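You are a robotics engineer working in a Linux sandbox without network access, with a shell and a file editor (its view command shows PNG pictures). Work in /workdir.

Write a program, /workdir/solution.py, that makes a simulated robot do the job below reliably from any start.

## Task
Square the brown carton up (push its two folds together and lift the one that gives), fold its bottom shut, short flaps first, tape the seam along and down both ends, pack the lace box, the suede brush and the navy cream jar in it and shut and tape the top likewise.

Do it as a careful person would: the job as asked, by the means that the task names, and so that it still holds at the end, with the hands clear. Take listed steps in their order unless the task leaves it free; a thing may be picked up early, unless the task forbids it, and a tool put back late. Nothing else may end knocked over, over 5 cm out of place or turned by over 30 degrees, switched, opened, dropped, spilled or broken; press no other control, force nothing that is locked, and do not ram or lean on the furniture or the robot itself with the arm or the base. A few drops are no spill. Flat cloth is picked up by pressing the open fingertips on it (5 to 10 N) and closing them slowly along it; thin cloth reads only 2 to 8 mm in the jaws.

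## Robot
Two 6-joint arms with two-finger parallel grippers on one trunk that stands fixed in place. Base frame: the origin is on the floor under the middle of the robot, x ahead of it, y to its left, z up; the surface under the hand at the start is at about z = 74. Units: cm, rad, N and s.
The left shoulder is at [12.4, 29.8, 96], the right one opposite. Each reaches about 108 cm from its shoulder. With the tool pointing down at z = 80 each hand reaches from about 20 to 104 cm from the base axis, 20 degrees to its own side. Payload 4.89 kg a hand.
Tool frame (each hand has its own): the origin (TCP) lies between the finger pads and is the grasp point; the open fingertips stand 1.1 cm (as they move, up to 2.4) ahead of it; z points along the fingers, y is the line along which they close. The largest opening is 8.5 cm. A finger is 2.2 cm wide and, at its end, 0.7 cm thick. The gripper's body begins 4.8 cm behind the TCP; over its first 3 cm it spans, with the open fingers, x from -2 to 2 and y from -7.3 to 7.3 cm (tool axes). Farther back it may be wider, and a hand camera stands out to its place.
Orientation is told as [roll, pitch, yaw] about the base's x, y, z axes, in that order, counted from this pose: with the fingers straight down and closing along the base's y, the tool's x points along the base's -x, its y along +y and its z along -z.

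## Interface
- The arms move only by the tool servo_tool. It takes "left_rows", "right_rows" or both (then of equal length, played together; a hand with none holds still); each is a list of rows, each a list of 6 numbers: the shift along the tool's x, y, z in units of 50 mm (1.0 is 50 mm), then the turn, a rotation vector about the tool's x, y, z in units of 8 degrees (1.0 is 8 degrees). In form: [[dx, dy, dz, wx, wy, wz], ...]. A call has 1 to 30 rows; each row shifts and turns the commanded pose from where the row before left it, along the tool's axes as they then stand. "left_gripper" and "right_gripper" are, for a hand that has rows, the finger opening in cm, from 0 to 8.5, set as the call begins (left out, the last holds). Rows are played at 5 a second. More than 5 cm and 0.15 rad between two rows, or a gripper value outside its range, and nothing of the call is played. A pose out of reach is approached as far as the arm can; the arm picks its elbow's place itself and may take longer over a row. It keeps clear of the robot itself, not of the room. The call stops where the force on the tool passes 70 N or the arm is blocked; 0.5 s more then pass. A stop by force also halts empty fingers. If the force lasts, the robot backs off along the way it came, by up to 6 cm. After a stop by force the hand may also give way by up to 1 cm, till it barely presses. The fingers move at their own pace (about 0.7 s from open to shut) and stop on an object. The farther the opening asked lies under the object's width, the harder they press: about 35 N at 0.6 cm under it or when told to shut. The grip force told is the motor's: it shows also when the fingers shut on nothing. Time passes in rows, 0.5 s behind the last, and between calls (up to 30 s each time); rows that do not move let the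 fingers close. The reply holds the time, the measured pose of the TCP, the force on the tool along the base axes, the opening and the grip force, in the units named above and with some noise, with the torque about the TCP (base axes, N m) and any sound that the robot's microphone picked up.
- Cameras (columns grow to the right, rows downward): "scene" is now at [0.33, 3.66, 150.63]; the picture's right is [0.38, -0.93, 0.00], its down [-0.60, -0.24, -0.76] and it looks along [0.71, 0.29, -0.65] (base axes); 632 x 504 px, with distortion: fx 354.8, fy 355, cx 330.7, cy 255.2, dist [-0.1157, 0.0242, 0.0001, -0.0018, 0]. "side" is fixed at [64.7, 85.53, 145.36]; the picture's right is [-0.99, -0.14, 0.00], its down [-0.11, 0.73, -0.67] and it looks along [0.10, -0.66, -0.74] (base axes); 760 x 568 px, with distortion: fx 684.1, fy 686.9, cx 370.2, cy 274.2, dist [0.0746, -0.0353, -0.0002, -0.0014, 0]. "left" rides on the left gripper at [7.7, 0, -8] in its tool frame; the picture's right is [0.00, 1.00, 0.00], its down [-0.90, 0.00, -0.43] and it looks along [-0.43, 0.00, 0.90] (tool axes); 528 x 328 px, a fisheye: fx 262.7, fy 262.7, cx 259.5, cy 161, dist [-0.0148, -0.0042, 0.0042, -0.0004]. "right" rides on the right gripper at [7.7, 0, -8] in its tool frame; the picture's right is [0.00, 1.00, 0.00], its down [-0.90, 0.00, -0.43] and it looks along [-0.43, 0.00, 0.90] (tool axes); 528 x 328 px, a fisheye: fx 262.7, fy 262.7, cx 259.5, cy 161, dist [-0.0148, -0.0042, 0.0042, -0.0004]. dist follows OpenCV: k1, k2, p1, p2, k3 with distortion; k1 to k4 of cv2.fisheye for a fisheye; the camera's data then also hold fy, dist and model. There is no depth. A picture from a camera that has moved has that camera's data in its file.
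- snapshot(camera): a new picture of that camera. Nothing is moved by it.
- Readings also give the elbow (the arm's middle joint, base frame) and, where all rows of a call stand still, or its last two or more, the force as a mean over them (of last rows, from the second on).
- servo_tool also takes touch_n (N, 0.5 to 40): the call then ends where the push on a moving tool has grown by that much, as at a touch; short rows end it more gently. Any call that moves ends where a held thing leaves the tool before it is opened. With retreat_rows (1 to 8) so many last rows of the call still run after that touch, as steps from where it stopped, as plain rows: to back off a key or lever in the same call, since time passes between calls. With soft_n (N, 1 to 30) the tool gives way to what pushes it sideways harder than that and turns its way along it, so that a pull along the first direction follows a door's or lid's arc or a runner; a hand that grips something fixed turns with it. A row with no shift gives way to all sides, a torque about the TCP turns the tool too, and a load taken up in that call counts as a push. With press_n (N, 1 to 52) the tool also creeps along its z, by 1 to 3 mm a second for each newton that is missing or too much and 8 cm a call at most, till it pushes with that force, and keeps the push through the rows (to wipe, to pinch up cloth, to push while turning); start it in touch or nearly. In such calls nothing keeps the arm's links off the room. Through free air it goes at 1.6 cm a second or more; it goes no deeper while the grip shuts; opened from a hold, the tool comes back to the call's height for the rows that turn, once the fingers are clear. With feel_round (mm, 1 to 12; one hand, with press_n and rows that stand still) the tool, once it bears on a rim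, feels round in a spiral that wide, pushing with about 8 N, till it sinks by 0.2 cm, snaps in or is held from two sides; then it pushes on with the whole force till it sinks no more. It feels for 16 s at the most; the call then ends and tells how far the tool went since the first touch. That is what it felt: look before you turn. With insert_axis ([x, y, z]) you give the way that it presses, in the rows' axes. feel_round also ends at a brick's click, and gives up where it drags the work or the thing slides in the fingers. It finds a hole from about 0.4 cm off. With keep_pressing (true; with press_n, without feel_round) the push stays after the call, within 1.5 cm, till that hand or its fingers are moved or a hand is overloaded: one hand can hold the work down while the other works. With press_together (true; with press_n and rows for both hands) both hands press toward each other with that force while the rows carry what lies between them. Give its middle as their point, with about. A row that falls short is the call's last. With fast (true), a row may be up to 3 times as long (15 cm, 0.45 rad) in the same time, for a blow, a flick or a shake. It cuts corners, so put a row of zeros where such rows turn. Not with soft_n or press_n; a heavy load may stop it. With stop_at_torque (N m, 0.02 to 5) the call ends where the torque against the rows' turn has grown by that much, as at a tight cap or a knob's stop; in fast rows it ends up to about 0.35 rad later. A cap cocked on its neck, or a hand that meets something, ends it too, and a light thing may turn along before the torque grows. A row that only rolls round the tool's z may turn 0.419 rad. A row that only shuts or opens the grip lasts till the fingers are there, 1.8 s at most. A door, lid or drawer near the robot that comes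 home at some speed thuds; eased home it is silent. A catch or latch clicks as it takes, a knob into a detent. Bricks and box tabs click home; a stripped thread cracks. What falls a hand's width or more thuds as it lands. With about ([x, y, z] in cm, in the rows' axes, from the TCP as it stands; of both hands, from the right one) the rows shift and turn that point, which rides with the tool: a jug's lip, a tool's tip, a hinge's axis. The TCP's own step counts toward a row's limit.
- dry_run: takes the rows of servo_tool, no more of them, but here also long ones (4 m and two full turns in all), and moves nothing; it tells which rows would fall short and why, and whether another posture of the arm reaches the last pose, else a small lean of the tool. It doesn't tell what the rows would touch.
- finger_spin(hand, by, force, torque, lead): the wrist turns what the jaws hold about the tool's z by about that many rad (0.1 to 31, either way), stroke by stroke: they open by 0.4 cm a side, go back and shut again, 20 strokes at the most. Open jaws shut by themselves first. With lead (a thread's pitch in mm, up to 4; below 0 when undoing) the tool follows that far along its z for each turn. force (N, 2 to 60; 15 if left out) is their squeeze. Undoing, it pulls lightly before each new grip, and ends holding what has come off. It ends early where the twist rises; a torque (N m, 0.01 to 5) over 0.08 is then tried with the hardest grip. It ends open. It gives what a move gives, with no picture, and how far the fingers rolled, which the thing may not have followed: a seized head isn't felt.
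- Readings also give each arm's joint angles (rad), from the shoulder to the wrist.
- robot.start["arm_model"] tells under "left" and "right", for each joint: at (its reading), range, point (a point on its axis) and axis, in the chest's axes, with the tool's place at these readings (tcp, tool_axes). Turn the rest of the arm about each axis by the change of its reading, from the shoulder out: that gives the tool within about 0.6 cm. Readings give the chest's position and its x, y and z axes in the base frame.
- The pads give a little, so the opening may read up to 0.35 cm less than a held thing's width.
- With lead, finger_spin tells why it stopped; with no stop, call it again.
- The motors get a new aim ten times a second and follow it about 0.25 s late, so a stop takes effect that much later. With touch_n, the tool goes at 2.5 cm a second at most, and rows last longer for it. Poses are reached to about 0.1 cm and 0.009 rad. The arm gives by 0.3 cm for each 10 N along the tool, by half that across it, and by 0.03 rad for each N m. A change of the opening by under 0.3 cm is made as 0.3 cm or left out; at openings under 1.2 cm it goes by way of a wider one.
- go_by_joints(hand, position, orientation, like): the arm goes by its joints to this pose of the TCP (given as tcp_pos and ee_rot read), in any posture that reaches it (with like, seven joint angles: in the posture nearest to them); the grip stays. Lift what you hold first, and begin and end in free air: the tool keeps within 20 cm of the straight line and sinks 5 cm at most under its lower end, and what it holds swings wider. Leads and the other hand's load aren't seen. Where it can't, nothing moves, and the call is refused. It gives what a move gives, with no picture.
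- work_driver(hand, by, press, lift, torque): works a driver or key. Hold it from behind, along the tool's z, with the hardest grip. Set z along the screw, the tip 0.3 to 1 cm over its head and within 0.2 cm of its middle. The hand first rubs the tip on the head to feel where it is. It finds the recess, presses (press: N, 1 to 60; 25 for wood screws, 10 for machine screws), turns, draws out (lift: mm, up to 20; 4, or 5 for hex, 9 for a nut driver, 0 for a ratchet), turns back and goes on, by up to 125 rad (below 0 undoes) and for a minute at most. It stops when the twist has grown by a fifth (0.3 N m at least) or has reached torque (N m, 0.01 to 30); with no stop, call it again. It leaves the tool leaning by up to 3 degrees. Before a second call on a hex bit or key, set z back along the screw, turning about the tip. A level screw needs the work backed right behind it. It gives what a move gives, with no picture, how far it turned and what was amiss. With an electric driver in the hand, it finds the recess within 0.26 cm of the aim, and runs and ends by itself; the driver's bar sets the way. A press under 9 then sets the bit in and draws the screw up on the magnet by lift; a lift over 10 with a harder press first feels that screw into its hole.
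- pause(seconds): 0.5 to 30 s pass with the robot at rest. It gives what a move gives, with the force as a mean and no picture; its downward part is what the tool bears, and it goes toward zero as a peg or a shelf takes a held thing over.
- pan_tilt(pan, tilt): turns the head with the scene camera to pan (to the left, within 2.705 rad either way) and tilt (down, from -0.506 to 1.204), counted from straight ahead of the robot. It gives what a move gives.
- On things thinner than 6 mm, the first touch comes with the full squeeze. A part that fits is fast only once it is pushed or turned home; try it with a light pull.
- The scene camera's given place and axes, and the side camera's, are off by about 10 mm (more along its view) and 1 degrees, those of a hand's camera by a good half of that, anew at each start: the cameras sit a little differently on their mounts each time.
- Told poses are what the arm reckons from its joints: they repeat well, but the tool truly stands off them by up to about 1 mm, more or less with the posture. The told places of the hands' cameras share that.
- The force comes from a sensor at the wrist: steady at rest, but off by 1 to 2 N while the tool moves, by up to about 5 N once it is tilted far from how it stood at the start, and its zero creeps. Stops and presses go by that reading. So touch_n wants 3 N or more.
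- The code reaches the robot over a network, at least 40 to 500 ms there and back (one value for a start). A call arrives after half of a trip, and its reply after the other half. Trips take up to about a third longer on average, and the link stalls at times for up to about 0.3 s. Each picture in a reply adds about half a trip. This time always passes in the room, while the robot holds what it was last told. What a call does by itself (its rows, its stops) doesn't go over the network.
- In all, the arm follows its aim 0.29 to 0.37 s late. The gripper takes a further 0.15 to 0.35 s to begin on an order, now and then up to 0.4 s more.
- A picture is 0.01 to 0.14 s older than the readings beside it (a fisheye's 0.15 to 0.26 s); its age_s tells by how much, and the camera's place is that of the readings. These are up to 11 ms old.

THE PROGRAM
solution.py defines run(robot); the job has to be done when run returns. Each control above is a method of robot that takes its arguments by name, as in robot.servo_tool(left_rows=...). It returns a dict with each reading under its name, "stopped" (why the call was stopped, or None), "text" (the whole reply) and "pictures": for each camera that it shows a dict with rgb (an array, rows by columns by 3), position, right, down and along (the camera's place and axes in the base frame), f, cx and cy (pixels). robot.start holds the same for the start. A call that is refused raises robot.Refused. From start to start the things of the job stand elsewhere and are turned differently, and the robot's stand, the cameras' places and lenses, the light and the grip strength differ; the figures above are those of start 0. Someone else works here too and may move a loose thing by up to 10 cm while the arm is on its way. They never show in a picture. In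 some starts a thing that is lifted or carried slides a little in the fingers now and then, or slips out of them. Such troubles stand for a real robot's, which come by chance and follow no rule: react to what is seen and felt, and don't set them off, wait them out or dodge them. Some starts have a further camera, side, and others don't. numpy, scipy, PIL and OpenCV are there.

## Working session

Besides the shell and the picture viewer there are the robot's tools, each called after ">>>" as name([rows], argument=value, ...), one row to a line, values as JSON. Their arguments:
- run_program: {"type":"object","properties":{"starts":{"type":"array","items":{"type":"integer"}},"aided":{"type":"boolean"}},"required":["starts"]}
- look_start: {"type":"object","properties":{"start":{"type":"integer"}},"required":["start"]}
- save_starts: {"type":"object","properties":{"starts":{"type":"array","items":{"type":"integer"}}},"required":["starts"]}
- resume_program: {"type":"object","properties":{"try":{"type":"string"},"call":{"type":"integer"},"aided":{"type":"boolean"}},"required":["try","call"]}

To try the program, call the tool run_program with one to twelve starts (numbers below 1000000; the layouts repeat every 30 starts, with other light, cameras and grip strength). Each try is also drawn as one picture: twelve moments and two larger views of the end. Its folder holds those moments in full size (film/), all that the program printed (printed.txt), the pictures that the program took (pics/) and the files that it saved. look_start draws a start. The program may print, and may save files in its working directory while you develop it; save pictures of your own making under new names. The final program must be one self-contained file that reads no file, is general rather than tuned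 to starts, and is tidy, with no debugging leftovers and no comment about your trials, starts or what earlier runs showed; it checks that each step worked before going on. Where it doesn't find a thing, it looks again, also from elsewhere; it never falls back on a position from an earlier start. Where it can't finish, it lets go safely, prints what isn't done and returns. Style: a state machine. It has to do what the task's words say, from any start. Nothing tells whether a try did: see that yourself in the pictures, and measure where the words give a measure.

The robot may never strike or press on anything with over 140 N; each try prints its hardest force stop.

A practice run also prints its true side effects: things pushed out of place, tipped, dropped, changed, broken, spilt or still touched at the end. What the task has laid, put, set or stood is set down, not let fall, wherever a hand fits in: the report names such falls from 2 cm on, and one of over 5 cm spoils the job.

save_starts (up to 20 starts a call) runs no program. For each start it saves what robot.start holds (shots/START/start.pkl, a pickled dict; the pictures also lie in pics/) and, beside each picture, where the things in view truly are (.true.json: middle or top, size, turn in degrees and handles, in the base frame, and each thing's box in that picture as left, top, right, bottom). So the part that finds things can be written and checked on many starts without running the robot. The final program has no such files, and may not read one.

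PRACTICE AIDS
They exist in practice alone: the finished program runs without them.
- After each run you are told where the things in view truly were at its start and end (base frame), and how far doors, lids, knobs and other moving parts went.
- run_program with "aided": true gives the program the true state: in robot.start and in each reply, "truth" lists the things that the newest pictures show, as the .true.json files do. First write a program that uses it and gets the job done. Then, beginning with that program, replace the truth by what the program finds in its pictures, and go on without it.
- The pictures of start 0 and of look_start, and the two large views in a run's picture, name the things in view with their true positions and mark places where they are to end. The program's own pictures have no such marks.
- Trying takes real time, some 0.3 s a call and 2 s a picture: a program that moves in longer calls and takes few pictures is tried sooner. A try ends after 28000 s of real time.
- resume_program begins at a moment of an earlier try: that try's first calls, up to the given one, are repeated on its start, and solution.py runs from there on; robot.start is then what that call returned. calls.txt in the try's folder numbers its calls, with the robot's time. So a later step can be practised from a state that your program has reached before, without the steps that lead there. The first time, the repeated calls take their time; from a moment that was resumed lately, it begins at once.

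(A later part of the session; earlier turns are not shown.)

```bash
        rig.move(**{hand: shifted(pose, 0, 0, above)}, step=2)

    # ------------------------------------------------------------ squaring and turning the carton

    def square(self):
        """Pushes the two folds together, lifts the one that gives and bends the walls past upright."""
        rig = self.rig
        flat = self.sight_carton('flat')
        if abs(flat.x - self.edge - 4.5) > 2 or abs(flat.yaw) > 4:
            return 'align'
        stop, fold = flat.at(0, 20.45, 0.15), flat.at(0, -20.45, 0.9)
        rig.travel('left', two_fingers('left', stop + (0, 0.7, 7), 0), 6)
        rig.travel('right', one_jaw(fold + (0, -0.9, 7), 25), 8.5)
        if rig.move(left=two_fingers('left', stop + (0, 0.7, 1.5), 0), right=one_jaw(fold + (0, -0.9, 1.5), 25), touch_n=12):
            raise Trouble('a hand meets something beside the folds', 'gather')
        rig.move(left=two_fingers('left', stop + (0, 0.7, 0), 0), right=one_jaw(fold + (0, -0.9, 0), 25), step=0.5, rest=3)
        zero = rig.force('right')
        rig.move(left=two_fingers('left', stop - (0, 0.3, 0), 0), right=one_jaw(fold + (0, 0.7, 0), 25), step=0.5, rest=3)
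        if (zero - rig.force('right'))[1] < 3:
            raise Trouble('the folds are not between the fingers')
        slide = stop[1] - 12 - self.station[1]

        def raised(angle):
            part = float(np.clip((angle - 30) / 50, 0, 1))
            shift = vec(0, -slide * part, 0)
            return (two_fingers('left', stop + shift + (0, -0.3, 0.6 * part), 22 * part),
                    one_jaw(fold + shift + (0, 16.9 - 16.2 * cos(angle), 15.3 * sin(angle)), 25 + angle / 4.5))

        left, right = map(list, zip(*map(raised, range(5, 61, 5))))
        hinge = vec(flat.x, self.station[1] - 12, TABLE + 0.3)
        rig.move(left=left + [raised(80)[0]], step=1,
                 right=right + [on_corner(hinge, 82, 47, 10, 0.2), on_corner(hinge, 88, 46, 12)])
        self.set_carton('squared', flat.x, self.station[1])
        rig.move(left=[shifted(rig.aim['left'], 0, 2.5, 2.5), shifted(rig.aim['left'], -6, 14, 24)])

        def bent(angle):
            return on_corner(hinge, angle, 90 - angle / 2, min(30, angle / 2 - 32))

        rig.move(right=[bent(angle) for angle in range(92, 128, 5)], step=1.5)
        stopped = rig.move(right=[bent(angle) for angle in range(130, 151, 4)], step=0.4, touch_n=15)
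        rig.move(right=[bent(angle) for angle in range(132, 91, -5)], step=1.5)
        rig.move(right=[shifted(rig.aim['right'], 0, -2, 1.5), shifted(rig.aim['right'], -3, -10, 6)], step=1.5)
        self.sight_carton('squared', 'flat')
        if not stopped or self.stance != 'squared':
            raise Trouble('the carton has not opened', 'square' if self.stance == 'flat' else 'stand')
        self.done.append('square the carton up')
        return 'stand'

    def tip(self, after, x):
        """Takes the carton by its ends between both hands and turns its near side up."""
        rig, carton = self.rig, self.carton
        start, end = carton.at(STANCES[self.stance][3], 0, STANCES[self.stance][4]), vec(x, self.station[1], TABLE + STANCES[after][4])
        offset = vec(0, 0, 0) if self.stance == 'bottom shut' else vec(-0.5, 0, 1.0)

        def hands(angle, gap, lift):
            part = angle / 90
            middle = start + (end - start) * part
            middle[2] = TABLE + lift + (start[2] - TABLE) * cos(angle) + (end[2] - TABLE) * sin(angle)
            turn = rot(EZ, carton.yaw * (1 - part)) @ rot(EY, angle)
            return {hand: two_fingers(hand, middle + turn @ (offset + (0, side * (12.3 + gap), 0)), 35, turn @ rot(EY, -72))
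                    for hand, side in SIDE.items()}

        for hand, pose in hands(0, 5, 3).items():
            rig.travel(hand, pose, 6)
        rig.move(**hands(0, 3.5, 0), rest=3)
        zero = {hand: rig.force(hand) for hand in SIDE}

        def squeeze():
            return sum((rig.force(hand) - zero[hand])[1] * side for hand, side in SIDE.items()) / 2

        gap = -0.2
        rig.move(**hands(0, gap, 0), step=0.6, rest=3)
        while squeeze() < 8 and gap > -1.2:
            gap -= max(0.1, (10 - squeeze()) * 0.035)
            rig.move(**hands(0, gap, 0), rest=3)
        if squeeze() < 8:
            rig.move(**hands(0, 4, 0))
            raise Trouble('the carton is not between the hands')
        way = [hands(angle, gap, 1.5) for angle in range(0, 91, 6)]
        rig.move(**{hand: [poses[hand] for poses in way] for hand in SIDE}, step=2.2, rest=3)
        rig.move(**hands(90, gap, -1.2), step=0.3, touch_n=4)
        rig.move(**{hand: [shifted(rig.aim[hand], 0, side * out, up) for out, up in ((1.5, 0), (5, 2))]
                    for hand, side in SIDE.items()}, step=1)
        self.set_carton(after, x - STANCES[after][3], self.station[1])

    def stand(self):
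        """Stands the squared carton on its top flaps."""
        self.sight_carton('squared', 'bottom open')
        if self.stance == 'squared':
            self.tip('bottom open', self.station[0])
        return 'short_flaps'

    def lay_over(self):
        """First half of turning the carton upright."""
        self.sight_carton('bottom shut')
        self.tip('on its side', self.edge + 7)
        return 'set_upright'

    def set_upright(self):
        self.sight_carton('on its side')
        self.tip('top open', self.station[0])
        self.end = 'top'
        return 'pack'

    # ------------------------------------------------------------ flaps

    def rim(self):
        return STANCES[self.end + ' open'][4] + HALF_WALL

    def short_flaps(self):
        """Bends both short flaps far in, so that they spring back to lie flat."""
        rig = self.rig
        carton = self.sight_carton(self.end + ' open')
        turn = rot(EZ, carton.yaw)

        def pose(hand, angle):
            side = SIDE[hand]
            axes = (turn @ rot(EY, -18 * (hand == 'right')) @ rot(EX, -side * np.interp(angle, [100, 150], [25, 14]))
                    @ rot(EZ, -side * 90) @ DOWN)
            return on_flap(carton.at(2, side * 12.1, self.rim() - 0.4), -side * turn @ EY, angle,
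                           np.interp(angle, [90, 150], [5.5, 4.3]), axes)

        for hand in SIDE:
            rig.travel(hand, shifted(pose(hand, -30), 0, SIDE[hand], 2), 0)
        rig.move(**{hand: [pose(hand, angle) for angle in np.linspace(-15, 158, 20)] for hand in SIDE}, step=1.5, rest=3)
        behind = max(np.linalg.norm(rig.pose(hand)[0] - rig.aim[hand][0]) for hand in SIDE)
        rig.move(**{hand: [pose(hand, 130), pose(hand, 100), shifted(pose(hand, 80), 0, 0, 3),
                           shifted(pose(hand, 80), -3, 9 * side, 6)] for hand, side in SIDE.items()}, step=2)
        if behind > 1.2:
            raise Trouble('a short flap does not fold in')
        return 'long_flaps'

    def long_flaps(self):
        """Folds both long flaps down and leaves the right hand holding them."""
        rig = self.rig
        self.park('right')
        carton = self.sight_carton(self.end + ' open', self.end + ' shut')
        turn, rim = rot(EZ, carton.yaw), self.rim()
        self.set_carton(self.end + ' open', *carton[:3])

        def hands(angle):
            return {'left': on_flap(carton.at(8.7, 1, rim), -turn @ EX, angle, 6.5, turn @ rot(EX, -35) @ DOWN),
                    'right': on_flap(carton.at(-8.7, 1, rim), turn @ EX, angle, 6.5, turn @ HOLDING)}

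        def sweep(*angles):
            return {hand: [hands(angle)[hand] for angle in np.linspace(*angles)] for hand in SIDE}

        rig.travel('right', shifted(hands(-20)['right'], -2, -2, 2), 0)
        rig.travel('left', shifted(hands(-20)['left'], 1, 8, 4), 0)
        rig.move(**hands(-20), step=2, rest=3)
        zero = {hand: rig.force(hand) for hand in SIDE}
        for angles in ((-15, 25, 5), (35, 88, 7)):
            rig.move(**sweep(*angles), step=1.2, rest=3)
            if max(np.linalg.norm(rig.force(hand) - zero[hand]) for hand in SIDE) > 22:
                rig.move(**sweep(angles[1], -25, 6), step=2)
                raise Trouble('the long flaps jam', 'short_flaps')
        rig.move(right=[fingertip(carton.at(x, y, rim + 0.8), turn @ HOLDING) for x, y in ((-1, 1), (1.8, 1.5))],
                 left=hands(91)['left'], step=1.2, rest=3)
        rig.press('right', -EZ, 12, 2.5, zero['right'])
        self.set_carton(self.end + ' shut', *carton[:3])
        rig.move(left=[shifted(rig.aim['left'], 0, 3, 4), shifted(rig.aim['left'], -2, 12, 8)])
        rig.grip('left', 8.5)
        return 'tape'

    # ------------------------------------------------------------ tape

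    @staticmethod
    def on_gun(gun):
        return gun.at(*GUN_GRIP), rot(EZ, gun.yaw) @ GUN_TOOL

    def take_gun(self):
        rig = self.rig
        gun = self.find(GUN)
        pose = self.on_gun(gun)
        rig.travel('left', shifted(pose, -2, 0, 8), 6)
        fit = refine([self.picture('left')], GUN_SHAPE, np.array(gun[:3]), (0.8, 0.5))
        if fit.support < 0.4 or math.dist(fit[:2], gun[:2]) > 1:
            raise Trouble('the tape gun is no longer where it was')
        if rig.move(left=[shifted(pose, 0, 0, 4), pose], step=0.5, touch_n=10):
            raise Trouble('the fingers meet something beside the handle of the tape gun')
        rig.grip('left', 0)
        if abs(rig.opening('left') - 2.2) > 0.5:
            rig.grip('left', 6)
            raise Trouble('the tape gun is not in the fingers')
        self.gun_home = gun
        self.hold('left', GUN, np.c_[[gun.at(*ball[:3]) for ball in GUN_BALLS], GUN_BALLS[:, 3]])
        self.picture('left')
        rig.move(left=shifted(pose, 0, 0, 6), step=1.5)

    def put_gun(self):
        rig, pose = self.rig, self.on_gun(self.gun_home)
        rig.travel('left', shifted(pose, 0, 0, 6))
        rig.move(left=shifted(pose, 0, 0, 2), step=1.5)
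        rig.move(left=shifted(pose, 0, 0, -1), step=0.3, touch_n=4)
        self.let_go('left', 6)
        self.things[GUN] = self.gun_home
        rig.move(left=shifted(pose, -3, 0, 8), step=2)

    def with_gun(self, along, height, lean, aside=0.0):
        """The pose that has the roller's axis at a place over the seam; the gun leans toward the far end."""
        carton = self.carton
        turn = rot(EZ, carton.yaw)
        nose, flank = turn @ vec(0, -sin(lean), -cos(lean)), -turn @ EX
        axes = np.column_stack([nose, np.cross(flank, nose), flank])
        return carton.at(aside, along, carton.height + height) - axes @ (GUN_ROLLER - GUN_GRIP), axes @ GUN_TOOL

    def lay_strip(self):
        """Rolls one strip up the right end, along the seam and down the left end, and cuts it."""
        rig, carton = self.rig, self.carton
        seam = rot(EZ, carton.yaw) @ EY
        zeros = {}
        rig.travel('left', self.with_gun(16, 8, 55, 7))
        for along, lean in ((16, 55), (0, 25), (-12, 5)):
            rig.move(left=self.with_gun(along, 7, lean, 7), step=3, rest=4)
            zeros[lean] = rig.force('left')
        self.picture('left')
        rig.move(left=[self.with_gun(-16, 5, -10, 5), self.with_gun(-17.5, 2, -25), self.with_gun(-16, -5.5, -30)], step=2.5, rest=4)
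        zeros[-30] = rig.force('left')
        rig.sync('left')

        def roll(direction, stops, reach):
            """Presses the roller on and rolls it through the stops; returns how far off the surface was."""
            depth = 0.0
            for along, height, lean in stops:
                pose = self.with_gun(along, height, lean)
                rig.move(left=shifted(pose, *(depth * direction)), step=1.2, turn=3, rest=3)
                zero = [np.interp(lean, sorted(zeros), [zeros[key][axis] for key in sorted(zeros)]) for axis in range(3)]
                rig.press('left', direction, 7, reach, np.array(zero))
                depth = (rig.aim['left'][0] - pose[0]) @ direction

        rig.heard.clear()
        roll(seam, [(-14.2, -5.5, -30), (-14.2, -3, -30), (-14.2, -0.2, -30)], 3.5)
        rig.move(left=[self.with_gun(*stop) for stop in ((-12.9, 1.2, -25), (-12.3, 2.1, -15), (-11.3, 2.1, 0))], step=1, turn=3)
        roll(-EZ, [(-11, 1.5, 5), (-9, 1.5, 12)], 3)
        if not any('rip' in sound for sound in rig.heard):
            raise Trouble('no tape comes off the roll', 'long_flaps')
        zero = rig.force('right') - (0, 0, 12)
        axes = rig.aim['right'][1]
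        rig.move(right=[shifted(rig.aim['right'], -1, -0.5, 1.8), fingertip(carton.at(-5.5, 0, carton.height + 1), axes),
                        fingertip(carton.at(-5.5, 0, carton.height), axes)], step=2, rest=3)
        rig.press('right', -EZ, 12, 3, zero)
        roll(-EZ, [(along, 1.0, np.interp(along, [-11, -4, 11.3], [5, 25, 55])) for along in (-9, -4, 1, 6, 11.3)], 3)
        rig.move(left=[self.with_gun(*stop, 55) for stop in ((12.2, 1.1), (13.3, 0.9), (14, 0.1))], step=1)
        roll(-seam, [(14, -0.8, 55), (14, -3, 55), (14, -5.5, 55)], 3.5)
        depth = rig.aim['left'][0] - self.with_gun(14, -5.5, 55)[0]
        for lean in (47, 43, 40, 37):
            if not any('snap' in sound for sound in rig.heard):
                rig.move(left=shifted(self.with_gun(14, -5.5, lean), *depth), turn=2, rest=3)
        rig.move(left=[self.with_gun(16, -5.5, 42), self.with_gun(22, -2, 45)], step=1.5)

    def tape(self):
        """Tapes the seam while the right hand holds the flaps down."""
        rig = self.rig
        self.sight_carton(self.end + ' shut')
        if self.held['left'] is None:
            self.take_gun()
        self.lay_strip()
        self.put_gun()
        rig.move(right=[shifted(rig.aim['right'], 0, 0, 3), shifted(rig.aim['right'], -8, -8, 6)], step=2)
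        return 'inspect'

    def inspect(self):
        """Checks that the flaps stay shut and that the strip lies along the seam and down both ends."""
        carton = self.carton
        for hand, side in SIDE.items():
            self.look(hand, carton.at(0, 9 * side, carton.height), 27, 90 * side + carton.yaw, 42)
        self.park('right')
        self.done += [f'fold the {self.end} shut', f'tape the {self.end}']
        return 'lay_over' if self.end == 'bottom' else 'finish'

    # ------------------------------------------------------------ packing

    def pack(self):
        """Sets the next item down in the carton."""
        self.park('right')
        name = next((name for name in ITEMS if 'pack the ' + name not in self.done), None)
        carton = self.sight_carton('top open')
        if name is None:
            return 'short_flaps'
        item = ITEMS[name]
        grasps = self.packing_grasps(name, self.find(name), carton)
        if not grasps:
            if self.relocate(name) or self.pull(name):
                return 'pack'
            raise Trouble(f'there is no way to take the {name}')
        self.pick(name, grasps[0])
        slot = Block(*carton.at(*item.slot)[:2], carton.yaw, *item.size)
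        self.put(name, shifted(on_item(name, slot, item.spin, item.tilt), 0, 0, 0.7), 'left', item.size[1] + 0.9, 21)
        del self.things[name]
        self.rig.grip('left', 8.5)
        self.done.append('pack the ' + name)
        return 'pack'

    def finish(self):
        for hand in SIDE:
            self.park(hand)

    # ------------------------------------------------------------ when something goes wrong

    def back_off(self):
        """Takes both hands out of touch."""
        for hand in SIDE:
            self.rig.sync(hand)
            if self.rig.clearance(hand, joints(hand, [self.rig.aim[hand]], None), self.rig.balls(hand))[0] < 1:
                self.rig.move(**{hand: shifted(backed(self.rig.aim[hand], 4), 0, 0, 3)}, step=1.5)


Grasp = namedtuple('Grasp', 'hand spin tilt opening')
STEPS = ['square the carton up', 'fold the bottom shut', 'tape the bottom', *('pack the ' + name for name in ITEMS),
         'fold the top shut', 'tape the top']


def work(job, state):
    troubles = Counter()
    while state:
        job.visits[state] += 1
        try:
            state = getattr(job, state)()
        except Trouble as trouble:
            print(f'{state}: {trouble}')
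            troubles[state] += 1
            job.back_off()
            if troubles[state] > 3:
                break
            state = trouble.then or state
    missing = [step for step in STEPS if step not in job.done]
    print('Not done: ' + ', '.join(missing) if missing else 'All done.')


def run(robot):
    work(Job(robot), 'survey')
EOF
```

```text
(no output)
```

```bash
cd /workdir; ls; wc -l src/*.py
```

```text
cam.py
dv.py
kin.py
last.py
lg.sh
lib0.py
log.txt
mont.py
off.py
old
pics
runs
shots
solution.py
src
start0
tmp
truth.py
v.py
  160 src/a_geometry.py
  174 src/b_robot.py
  214 src/c_vision.py
   91 src/d_things.py
   25 src/dev.py
  636 src/e_job.py
 1300 total
```

```bash
cd /workdir; cat src/a_geometry.py src/b_robot.py
```

```text
"""Squares up the brown carton, shuts and tapes its bottom, packs it and shuts and tapes its top.

Lengths are in cm and angles in degrees unless they are joint angles. A pose is (position, axes).
"""
import itertools
import math
from collections import Counter, namedtuple

import cv2
import numpy as np
from scipy.ndimage import map_coordinates
from scipy.optimize import least_squares
from scipy.spatial.transform import Rotation

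EX, EY, EZ = np.eye(3)
DOWN = np.diag([-1.0, 1.0, -1.0])
SIDE = {'left': 1, 'right': -1}
TABLE = 74.0


class Trouble(Exception):
    """A step did not work; the job goes on in the state `then`, or else with the same step."""

    def __init__(self, why, then=None):
        super().__init__(why)
        self.then = then


# ---------------------------------------------------------------- geometry

def vec(*values):
    return np.array(values, float)


def unit(v):
    return np.asarray(v, float) / np.linalg.norm(v)


def rot(axis, angle):
    return cv2.Rodrigues(unit(axis) * math.radians(angle))[0]


def cos(angle):
    return math.cos(math.radians(angle))


def sin(angle):
    return math.sin(math.radians(angle))


def wrap(angle, period=360):
    return (angle + period / 2) % period - period / 2


def shifted(pose, *shift):
    return pose[0] + vec(*shift), pose[1]


def backed(pose, distance):
    return pose[0] - distance * pose[1][:, 2], pose[1]


class Block(namedtuple('Block', 'x y yaw length width height')):
    """A cuboid that stands on the table; its length lies along x at yaw 0."""

    def at(self, x=0.0, y=0.0, z=0.0):
        """The point at x, y in the block's own axes, z above the table."""
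        return vec(self.x, self.y, TABLE) + rot(EZ, self.yaw) @ vec(x, y, z)

    def distance(self, points):
        local = (points - self.at(z=self.height / 2)) @ rot(EZ, self.yaw)
        out = np.abs(local) - vec(self.length, self.width, self.height) / 2
        return np.linalg.norm(np.maximum(out, 0), axis=-1) + np.minimum(out.max(-1), 0)

    def corners(self):
        return np.array([self.at(a * self.length / 2, b * self.width / 2)[:2]
                         for a, b in ((1, 1), (-1, 1), (-1, -1), (1, -1))])

    def gap(self, other):
        """How far two footprints are apart at least; below 0 where they overlap."""
        axes = np.hstack([rot(EZ, block.yaw)[:2, :2] for block in (self, other)])
        a, b = self.corners() @ axes, other.corners() @ axes
        return np.maximum(a.min(0) - b.max(0), b.min(0) - a.max(0)).max()


def region(x0, x1, y0, y1, height=1.0):
    return Block((x0 + x1) / 2, (y0 + y1) / 2, 0.0, x1 - x0, y1 - y0, height)


# ---------------------------------------------------------------- arms

SHOULDER = vec(6.0, 42.0, 96.0)
UPPER_ARM, FOREARM, WRIST_OFFSET, WRIST, TOOL = 42.5, 39.2, 13.4, 10.0, 24.2


def ahead(opening):
    """How far the fingertips stand ahead of the TCP."""
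    return float(np.interp(opening, [0, 3, 6, 8.5], [2.4, 2.35, 1.9, 1.1]))


def joints(hand, poses, spare=0.3):
    """Azimuth, shoulder, elbow, and the tool's pitch, roll and spin for each pose; NaN out of reach."""
    side = SIDE[hand]
    axes = np.array([pose[1] for pose in poses])
    wrist = np.array([pose[0] for pose in poses]) - TOOL * axes[:, :, 2] - SHOULDER * (1, side, 1)
    radius = np.maximum(np.hypot(wrist[:, 0], wrist[:, 1]), WRIST_OFFSET)
    azimuth = np.arctan2(wrist[:, 1], wrist[:, 0]) + side * np.arcsin(WRIST_OFFSET / radius)
    m = Rotation.from_rotvec(-azimuth[:, None] * EZ).as_matrix() @ axes @ DOWN
    pitch, spin = np.arctan2(m[:, 0, 2], m[:, 2, 2]), np.arctan2(m[:, 1, 0], m[:, 1, 1])
    roll = -np.arcsin(np.clip(m[:, 1, 2], -1, 1))
    out = np.sqrt(radius ** 2 - WRIST_OFFSET ** 2) - WRIST * np.cos(pitch)
    up = wrist[:, 2] + WRIST * np.sin(pitch)
    span = np.hypot(out, up)
    elbow = np.arccos(np.clip((span ** 2 - UPPER_ARM ** 2 - FOREARM ** 2) / (2 * UPPER_ARM * FOREARM), -1, 1))
    shoulder = np.arctan2(out, up) - np.arctan2(FOREARM * np.sin(elbow), UPPER_ARM + FOREARM * np.cos(elbow))
    q = np.column_stack([azimuth, shoulder, elbow, pitch, roll, spin])
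    if spare is not None:
        q[(span > UPPER_ARM + FOREARM - spare) | (elbow > 2.7) | (np.abs(spin) > 3.02) | (np.abs(roll) > 1.3)] = np.nan
    return q


def reachable(hand, poses, spare=0.3):
    return not np.isnan(joints(hand, poses, spare)).any()


def links(hand, q):
    """For rows of joint angles: the TCP, the tool's axes and a chain of points along the arm."""
    side = SIDE[hand]
    out = np.column_stack([np.cos(q[:, 0]), np.sin(q[:, 0]), np.zeros(len(q))])
    inward = -side * np.cross(EZ, out)

    def along(angle):
        return np.sin(angle)[:, None] * out + np.cos(angle)[:, None] * EZ

    elbow = SHOULDER * (1, side, 1) + UPPER_ARM * along(q[:, 1])
    first = elbow + FOREARM * along(q[:, 1] + q[:, 2])
    second = first + WRIST_OFFSET * inward
    third = second + WRIST * along(q[:, 3] + math.pi / 2)
    axes = (Rotation.from_rotvec(q[:, :1] * EZ) * Rotation.from_euler('YXZ', q[:, 3:])).as_matrix() @ DOWN
    chain = np.stack([elbow + WRIST_OFFSET * inward, elbow, first, second, third], axis=1)
    return third + TOOL * axes[:, :, 2], axes, chain


def hand_balls(opening):
    """Balls (x, y, z, radius in the tool's axes) that fill the hand."""
    tip, pad, knuckle = ahead(opening), opening / 2, 4.8 + opening / 8.5
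    finger = [(x, pad + 0.35, tip - back, 0.45) for x in (-0.7, 0.7) for back in (0.4, 1.8, 3.2)]
    finger += [(0, pad + 1.3, tip - 4.9, 1.3), (0, knuckle, -5.8, 1.5), (0, knuckle, -7.8, 1.5), (0, 2, -7, 2)]
    body = [(0, 0, -back, 3.9) for back in (11, 14, 18, 22, 26)]
    body += [(7.7, 0, -9, 2.0), (5, 0, -12, 1.2), (-4.0, 0, -13, 1.2)]
    return np.array(finger + [(x, -y, z, r) for x, y, z, r in finger] + body)


def arm_balls(hand, q, tool_balls):
    """Centres (one set for each row of joint angles) and radii of balls that fill the arm and its load."""
    tcp, axes, chain = links(hand, q)
    steps = vec(0, 0.5, 1, 1.2, 1.4, 1.6, 1.8, 2, 2.5, 3, 3.5, 4)
    weights = np.maximum(1 - np.abs(steps[:, None] - np.arange(5)), 0)
    tool = tcp[:, None] + tool_balls[:, :3] @ axes.transpose(0, 2, 1)
    return np.concatenate([tool, weights @ chain], axis=1), np.r_[tool_balls[:, 3], np.where(steps < 1.1, 7.0, 4.8)]


# ---------------------------------------------------------------- robot

class Rig:
    """The robot's controls in terms of poses, and travel that keeps clear of known things."""

    def __init__(self, robot, obstacles):
        self.robot = robot
        self.obstacles = obstacles
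        self.reply = robot.start
        self.aim = {hand: self.pose(hand) for hand in SIDE}
        self.load = dict.fromkeys(SIDE)
        self.heard = set()

    def pose(self, hand):
        turn = Rotation.from_euler('xyz', self.reply[hand + '_ee_rot']).as_matrix()
        return np.array(self.reply[hand + '_tcp_pos'], float), turn @ DOWN

    def force(self, hand):
        return np.array(self.reply[hand + '_contact_force'], float)

    def opening(self, hand):
        return self.reply[hand + '_opening']

    def sync(self, *hands):
        """Counts further moves from where the hands are."""
        for hand in hands:
            self.aim[hand] = self.pose(hand)

    def play(self, paths, grip=None, **options):
        """Runs the hands through lists of poses. Tells whether a touch that was asked for ended it."""
        count = max(map(len, paths.values()))
        for first in range(0, count, 30):
            call = {hand + '_gripper': float(opening) for hand, opening in (grip or {}).items()}
            for hand, path in paths.items():
                rows = call[hand + '_rows'] = []
                for index in range(first, min(count, first + 30)):
                    (p, axes), goal = self.aim[hand], path[min(index, len(path) - 1)]
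                    turn = Rotation.from_matrix(axes.T @ goal[1]).as_rotvec(degrees=True)
                    rows.append(np.r_[axes.T @ (goal[0] - p) / 5, turn / 8].tolist())
                    self.aim[hand] = goal
            try:
                self.reply = self.robot.servo_tool(**call, **options)
            except self.robot.Refused as refusal:
                self.sync(*paths)
                raise Trouble(f'a move was refused: {refusal}')
            text, stop = self.reply['text'], self.reply['stopped']
            self.heard.update(line for line in text.split('\n') if 'heard' in line)
            if stop or 'as far as the arm can' in text:
                self.sync(*paths)
                if stop and 'touch_n' in options:
                    return True
                raise Trouble(f'a move ended early: {stop or "out of reach"}')
        return False

    def move(self, left=None, right=None, step=4.0, turn=7.5, rest=0, grip=None, **options):
        """Takes each hand along straight lines through one pose or a list of them, both in step."""
        goals = {hand: [self.aim[hand]] + (goal if isinstance(goal, list) else [goal])
                 for hand, goal in (('left', left), ('right', right)) if goal is not None}
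        paths = {hand: [] for hand in goals}
        for leg in range(1, max(map(len, goals.values()))):
            legs = {}
            for hand, way in goals.items():
                (p0, r0), (p1, r1) = (way[min(index, len(way) - 1)] for index in (leg - 1, leg))
                legs[hand] = p0, r0, p1 - p0, Rotation.from_matrix(r1 @ r0.T).as_rotvec()
            rows = max(1, *(math.ceil(max(np.linalg.norm(shift) / step, np.linalg.norm(np.degrees(spin)) / turn))
                            for _, _, shift, spin in legs.values()))
            for hand, (p0, r0, shift, spin) in legs.items():
                paths[hand] += [(p0 + shift * part, cv2.Rodrigues(spin * part)[0] @ r0)
                                for part in np.arange(1, rows + 1) / rows]
        return self.play({hand: path + path[-1:] * rest for hand, path in paths.items()}, grip, **options)

    def grip(self, hand, opening):
        self.play({hand: [self.aim[hand]]}, {hand: opening})

    def feel(self, hand):
        """The force on a hand at rest."""
        self.play({hand: [self.aim[hand]] * 3})
        return self.force(hand)

    def press(self, hand, direction, force, reach, zero=None):
        """Moves a hand along a direction till it pushes with about that force; returns the unloaded reading."""
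        zero = self.feel(hand) if zero is None else zero
        give = 0.04 + 0.1 * (self.load[hand] is not None) * (1 - (direction @ self.aim[hand][1][:, 2]) ** 2)
        gone = 0.0
        while gone < reach:
            missing = force - (zero - self.force(hand)) @ direction
            if abs(missing) < 0.2 * force:
                return zero
            step = float(np.clip(missing * give, -0.8, 0.8))
            self.move(**{hand: shifted(self.aim[hand], *(step * direction))}, rest=3)
            gone += abs(step)
        raise Trouble(f'the {hand} hand does not find the surface that it should press on')

    def balls(self, hand, opening=None):
        balls = hand_balls(self.opening(hand) if opening is None else opening)
        return balls if self.load[hand] is None else np.vstack([balls, self.load[hand]])

    def clearance(self, hand, q, balls, blocks=None):
        """For each row of joint angles, how far the arm stays off the blocks (or else off everything known)."""
        centres, radii = arm_balls(hand, q, balls)
        gaps = [block.distance(centres) for block in (self.obstacles() if blocks is None else blocks)]
        if blocks is None:
            other = 'left' if hand == 'right' else 'right'
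            theirs, sizes = arm_balls(other, joints(other, [self.aim[other]], None), self.balls(other))
            apart = np.linalg.norm(centres[:, :, None] - theirs[0], axis=-1) - sizes
            gaps += [centres[..., 2] - TABLE, apart.min(-1) - 1]
        return (np.min(gaps, axis=0) - radii).min(-1)

    def route(self, hand, goal, balls):
        """Rows of joint angles along a short, clear way to the goal."""
        start, end = joints(hand, [self.aim[hand]], None)[0], joints(hand, [goal], 0)[0]
        if np.isnan(end).any():
            raise Trouble(f'the {hand} hand cannot reach {goal[0].round()}')
        ends = self.clearance(hand, np.array([start, end]), balls)
        weight = vec(70, 70, 50, 25, 25, 25)

        def lengths(way):
            return np.r_[0, np.cumsum(np.linalg.norm(np.diff(way, axis=0) * weight, axis=1) + 1e-6)]

        raised = [vec(0, -lift, fold, 0, 0, 0) for lift, fold in ((0.08, 0), (0.18, 0), (0.3, 0.1), (0.45, 0.45))]
        detours = np.random.default_rng(0).normal((0, -0.3, 0.3, 0, 0, 0), (0.35, 0.2, 0.3, 0.2, 0.2, 0.5), (60, 6))
        ways = [[start, end]] + [[start, start + a, end + b, end] for a in raised for b in raised]
        ways += [[start, start + raised[0], (start + end) / 2 + d, end + raised[0], end] for d in detours]
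        best, best_margin = None, -1.0
        for way in sorted(map(np.array, ways), key=lambda way: lengths(way)[-1]):
            if way[:, 2].min() < min(0.3, start[2], end[2]) or way[:, 2].max() > 2.7 or np.abs(way[:, 5]).max() > 3.06:
                continue
            marks = lengths(way)
            gone = np.linspace(0, marks[-1], int(marks[-1] / 1.5) + 2)
            q = np.column_stack([np.interp(gone, marks, column) for column in way.T])
            wanted = np.minimum(3.0, np.minimum(ends[0] + 0.15 * gone, ends[1] + 0.15 * gone[::-1]) - 0.3)
            margin = (self.clearance(hand, q, balls) - wanted).min()
            if margin > best_margin:
                best, best_margin = q, margin
            if margin >= 0:
                break
        if best is None:
            raise Trouble(f'the {hand} hand finds no clear way to {goal[0].round()}')
        return best

    def travel(self, hand, goal, opening=None):
        """Takes a hand through free air to the goal."""
        self.sync(hand)
        widest = max(self.opening(hand), opening or 0)
        tcp, axes, _ = links(hand, self.route(hand, goal, self.balls(hand, widest)))
        step = 4.5 if self.load[hand] is None else 3.0
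        turns = Rotation.from_matrix(axes[1:] @ axes[:-1].transpose(0, 2, 1)).magnitude()
        effort = np.r_[0, np.cumsum(np.maximum(np.linalg.norm(np.diff(tcp, axis=0), axis=1) / step, turns / 0.14))]
        keep = [0]
        for index in range(1, len(effort) - 1):
            if effort[index + 1] - effort[keep[-1]] > 1:
                keep.append(index)
        path = [(tcp[index], axes[index]) for index in keep[1:]] + [goal]
        self.move(**{hand: path}, step=4.8, turn=8.3, rest=1, grip=None if opening is None else {hand: opening})
        self.sync(hand)

    def picture(self, hand):
        return View(self.robot.snapshot(camera=hand)['pictures'][hand], hand, self.pose(hand), self.opening(hand))


CAMERA_AT = vec(7.7, 0, -8)
CAMERA_AXES = rot(EY, -25.5) @ rot(EZ, 90)


def viewpoint(target, distance, slant, bearing, spin):
    """The pose from which the hand's camera sees the target clear of the fingers.

    The camera stands off by `slant` from the vertical toward `bearing`; at spin 0 it is on the robot's side.
    """
    lean = rot(rot(EZ, bearing) @ EY, slant)
    axes = lean @ rot(EZ, spin) @ DOWN @ rot(EY, 17)
    return target + distance * lean @ EZ - axes @ CAMERA_AT, axes
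```

```bash
cd /workdir; cat src/c_vision.py
```

```text
# ---------------------------------------------------------------- vision

# Each tint is log(R/G) and log(B/G) under white light, and how far off that direction a colour may lie.
TINTS = {'brown': (0.19, -0.27, 0.13), 'green': (-0.36, -0.2, 0.17), 'navy': (-0.15, 0.34, 0.2),
         'blue': (-0.22, 0.32, 0.2), 'red': (0.8, -0.06, 0.25), 'orange': (0.42, -0.52, 0.25)}


def round_kernel(size):
    return cv2.getStructuringElement(cv2.MORPH_ELLIPSE, (size, size))


class View:
    """A picture of a hand's camera, as maps of how much each pixel is of a tint."""

    def __init__(self, picture, hand, tool, opening):
        self.hand, self.tool = hand, tool
        self.told = np.array(picture['position'], float)
        u, _, vt = np.linalg.svd(np.column_stack([picture['right'], picture['down'], picture['along']]))
        self.position, self.axes = self.told, u @ vt
        self.told_axes = self.axes
        self.focal, self.middle = vec(picture['f'], picture['fy']), vec(picture['cx'], picture['cy'])
        self.lens = np.array(picture['dist'][:4], float)
        rgb = cv2.GaussianBlur(np.asarray(picture['rgb'], np.float32), (0, 0), 0.7)
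        self.seen = self.free_of_fingers(rgb.shape[:2], opening)
        red, green, blue = np.log(rgb + 4).transpose(2, 0, 1)
        colour = np.dstack([red - green, blue - green])
        plain = (self.seen > 0) & (rgb.min(-1) > 40) & (rgb.max(-1) < 250)
        grey = np.zeros(2)
        for tolerance in (0.2, 0.12, 0.08):
            near = plain & (np.linalg.norm(colour - grey, axis=-1) < tolerance)
            grey = np.median(colour[near], axis=0) if near.sum() > 500 else grey
        self.colour, self.light = (colour - grey).astype(np.float32), green
        self.maps = {}

    def free_of_fingers(self, shape, opening):
        rows, columns = np.indices(shape)
        seen = (np.hypot(columns - self.middle[0], rows - self.middle[1]) < 255).astype(np.uint8)
        balls = hand_balls(opening)
        for side in (1, -1):
            finger = balls[(balls[:, 1] * side > 0) & (balls[:, 2] > -7.5)]
            rim = np.vstack([finger[:, :3] + (finger[:, 3:] + 0.45) * d for d in (EX, -EX, EY, -EY, EZ)])
            pixels = self.project(self.tool[0] + rim @ self.tool[1].T)
            cv2.fillConvexPoly(seen, cv2.convexHull(pixels[pixels[:, 0] > -900].astype(np.int32)), 0)
        return seen.astype(np.float32)

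    def mounted(self, mount):
        """Corrects the told place of the camera by a shift and a turn in its own axes."""
        self.position = self.told + self.told_axes @ mount[:3]
        self.axes = self.told_axes @ cv2.Rodrigues(np.radians(mount[3:]))[0]
        return self

    def project(self, points):
        local = (points - self.position) @ self.axes
        radius = np.hypot(local[..., 0], local[..., 1]) + 1e-9
        angle = np.arctan2(radius, local[..., 2])
        bent = angle * np.polyval(np.r_[self.lens[::-1], 1], angle * angle)
        pixels = local[..., :2] * (bent / radius)[..., None] * self.focal + self.middle
        return np.where(angle[..., None] < 1.5, pixels, -1000).astype(np.float32)

    def likeness(self, tint):
        if tint not in self.maps:
            *colour, spread = TINTS[tint]
            strength = self.colour @ (colour / np.dot(colour, colour))
            off = np.linalg.norm(self.colour - strength[..., None] * colour, axis=-1)
            like = np.clip(strength, 0, 1) * np.exp(-(off / spread / np.maximum(strength, 1)) ** 4)
            if tint == 'navy':  # the area within the light ring that is printed on the jar's blue lid
                lines = np.clip((cv2.morphologyEx(self.light, cv2.MORPH_TOPHAT, round_kernel(11)) - 0.06) / 0.14, 0, 1)
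                lines *= cv2.morphologyEx(like, cv2.MORPH_CLOSE, round_kernel(11)) ** 2
                like = cv2.morphologyEx(lines, cv2.MORPH_CLOSE, round_kernel(23))
            if tint == 'orange':  # stronger than brown card
                like *= np.clip((strength - 0.7) / 0.25, 0, 1)
            self.maps[tint] = like.astype(np.float32)
        return self.maps[tint]

    def sample(self, image, points):
        """An image's values at points of the room, and whether each is in sight."""
        pixels = self.project(points).reshape(-1, 2)
        values = map_coordinates(image, pixels.T[::-1], order=1)
        seen = map_coordinates(self.seen, pixels.T[::-1], order=0) > 0
        return values.reshape(points.shape[:-1]), seen.reshape(points.shape[:-1])


# Points round an upright prism of one tint, with their outward normals; it reaches from `low` to `high`.
Outline = namedtuple('Outline', 'tint points normals low high tolerance', defaults=[0.35])
Fit = namedtuple('Fit', 'x y yaw support')


def oblong(tint, length, width, low, high, centre=(0, 0)):
    points, normals = [], []
    for normal, half, span in (((1, 0), length / 2, width), ((0, 1), width / 2, length)):
        offsets = np.linspace(-0.5, 0.5, int(np.clip(span / 1.2, 4, 16))) * (span - min(0.4 * span, 1.6))
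        for sign, offset in itertools.product((1, -1), offsets):
            normals.append(sign * vec(*normal))
            points.append(centre + normals[-1] * half + offset * vec(*normal[::-1]))
    return Outline(tint, np.array(points), np.array(normals), low, high)


def disc(tint, radius, low, high, centre=(0, 0)):
    normals = np.array([(cos(angle), sin(angle)) for angle in range(0, 360, 18)])
    return Outline(tint, centre + radius * normals, normals, low, high)


def silhouette(outline, places, view):
    """The points and normals of an outline as the view sees it, for each of the places (x, y, yaw)."""
    c, s = np.cos(np.radians(places[:, 2:])), np.sin(np.radians(places[:, 2:]))

    def turned(v):
        return np.stack([c * v[:, 0] - s * v[:, 1], s * v[:, 0] + c * v[:, 1], 0 * c * v[:, 0]], axis=-1)

    points, normals = turned(outline.points) + (places * (1, 1, 0))[:, None], turned(outline.normals)
    facing = ((view.position - points) * normals).sum(-1) > 0
    points[..., 2] = TABLE + np.where(facing, outline.low, outline.high)
    return points, normals


def search(views, shape, area, yaws, step):
    """The few places within an area at which the outlines of a shape best match the views."""
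    first = shape[0]
    grid = np.array([area.at(x, y, np.mean(first.high)) for x in np.arange(-area.length / 2, area.length / 2, step)
                     for y in np.arange(-area.width / 2, area.width / 2, step)])
    votes = [view.sample(cv2.blur(view.likeness(first.tint), (9, 9)), grid) for view in views]
    likely = sum(like * seen for like, seen in votes) > 0.2 * sum(seen for _, seen in votes)
    places = np.array([(*(point - rot(EZ, yaw) @ np.r_[first.points.mean(0), 0])[:2], yaw)
                       for yaw in yaws for point in grid[likely]]).reshape(-1, 3)
    score, count = np.zeros(len(places)), np.zeros(len(places))
    for view, outline in itertools.product(views, shape):
        points, normals = silhouette(outline, places, view)
        inner, seen = view.sample(view.likeness(outline.tint), points - 0.8 * step * normals)
        outer, also = view.sample(view.likeness(outline.tint), points + 0.8 * step * normals)
        score += ((inner - outer) * seen * also).sum(1)
        count += (0.3 + 0.7 * seen * also).sum(1)
    best = []
    for place in places[np.argsort(-score / count)[:300]]:
        if len(best) < 3 and all(np.hypot(*(place - other)[:2]) > 2.5 * step for other in best):
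            best.append(place)
    return best


def edges(view, outline, place, window):
    """Looks across an outline for the tint's edge. Gives the rays to it and which points are seen and found."""
    (points,), (normals,) = silhouette(outline, place[None], view)
    offsets = np.arange(-window - 0.4, window + 0.41, 0.05)
    profile, seen = view.sample(view.likeness(outline.tint), points[:, None] + offsets[:, None] * normals[:, None])
    kernel = np.r_[np.linspace(0.5, 1.5, 8), 0, np.linspace(-1.5, -0.5, 8)] / 8
    drop = np.lib.stride_tricks.sliding_window_view(profile, 17, axis=1) @ kernel
    peak = (drop * np.exp(-0.3 * (offsets[8:-8] / window) ** 2)).argmax(1)
    seen = seen.all(1)
    found = seen & (drop[np.arange(len(peak)), peak] > 0.3) & (peak > 0) & (peak < drop.shape[1] - 1)
    return (points + offsets[8 + peak, None] * normals - view.position) @ view.axes, seen, found


def refine(views, shape, place, windows=(0.9, 0.6, 0.5), mount=None):
    """Fits a shape to the edges near a place. Given a mount, it is fitted too, in place."""
    pairs = list(itertools.product(views, shape))
    for window in windows:
        measured = [edges(view, outline, place, window) for view, outline in pairs]

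        def misses(values):
            parts = []
            for (view, outline), (rays, _, found) in zip(pairs, measured):
                if mount is not None:
                    view.mounted(values[3:])
                (points,), (normals,) = silhouette(outline, values[None, :3], view)
                rays = rays @ view.axes.T
                hits = view.position + rays * (points[:, 2:] - view.position[2]) / rays[:, 2:]
                parts.append(((hits - points) * normals).sum(1)[found])
            return np.concatenate(parts)

        def cost(values):
            miss = misses(values)
            return np.r_[np.sign(miss) * 0.2 * np.sqrt(np.log1p((miss / 0.2) ** 2)),
                         (values[:3] - place) * (0.02, 0.02, 0.002), values[3:] * 0.4]

        values = least_squares(cost, place if mount is None else np.r_[place, mount]).x
        place = values[:3]
        if mount is not None:
            mount[:] = values[3:]
        good = np.abs(misses(values)) < shape[0].tolerance
    normals = np.vstack([outline.normals[found] for (_, outline), (_, _, found) in zip(pairs, measured)])[good]
    held = np.linalg.eigvalsh(normals.T @ normals)[0] >= 3
    return Fit(*place, held * good.sum() / max(sum(seen.sum() for _, seen, _ in measured), 12))


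def locate(views, shape, area, yaws, step=0.7):
    """The best fit of a shape within an area."""
    windows = (1.3 * step, max(0.7 * step, 0.6), 0.5)
    fits = [refine(views, shape, place, windows) for place in search(views, shape, area, yaws, step)]
    return max(fits, key=lambda fit: fit.support, default=Fit(area.x, area.y, 0.0, 0.0))


def table_edge(views):
    """The x of the table's front edge: the line at table height that is an edge of plain colours in all views."""
    xs, ys = np.arange(48, 78, 0.1), np.arange(-35, 48, 0.5)
    points = np.stack(np.broadcast_arrays(xs[:, None], ys, TABLE), axis=-1)
    votes = np.zeros(len(xs) - 6)
    for view in views:
        light, seen = view.sample(view.light, points)
        tinted, _ = view.sample(np.linalg.norm(view.colour, axis=-1), points)
        plain = cv2.erode((seen & (tinted < 0.2)).astype(np.uint8), np.ones((13, 1)))[3:-3]
        step = cv2.blur((light[6:] - light[:-6]) * plain, (15, 1))
        votes += np.minimum(np.abs(step), 0.12).sum(1) / (plain.sum(1) + 20)
    votes -= cv2.blur(votes[:, None], (1, 41))[:, 0]
    return xs[3 + votes.argmax()], votes.max() / votes.std()


def mat_edge(views, edge):
    """The y of the blue mat's left edge."""
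    ys = np.arange(-25, 25, 0.5)
    points = np.stack(np.broadcast_arrays(edge + np.arange(6, 38)[:, None], ys, TABLE), axis=-1)
    samples = [view.sample(view.likeness('blue'), points) for view in views]
    blue = sum((like * seen).sum(0) for like, seen in samples) / (sum(seen.sum(0) for _, seen in samples) + 1)
    return ys[blue > 0.45].max(initial=ys[0])
```

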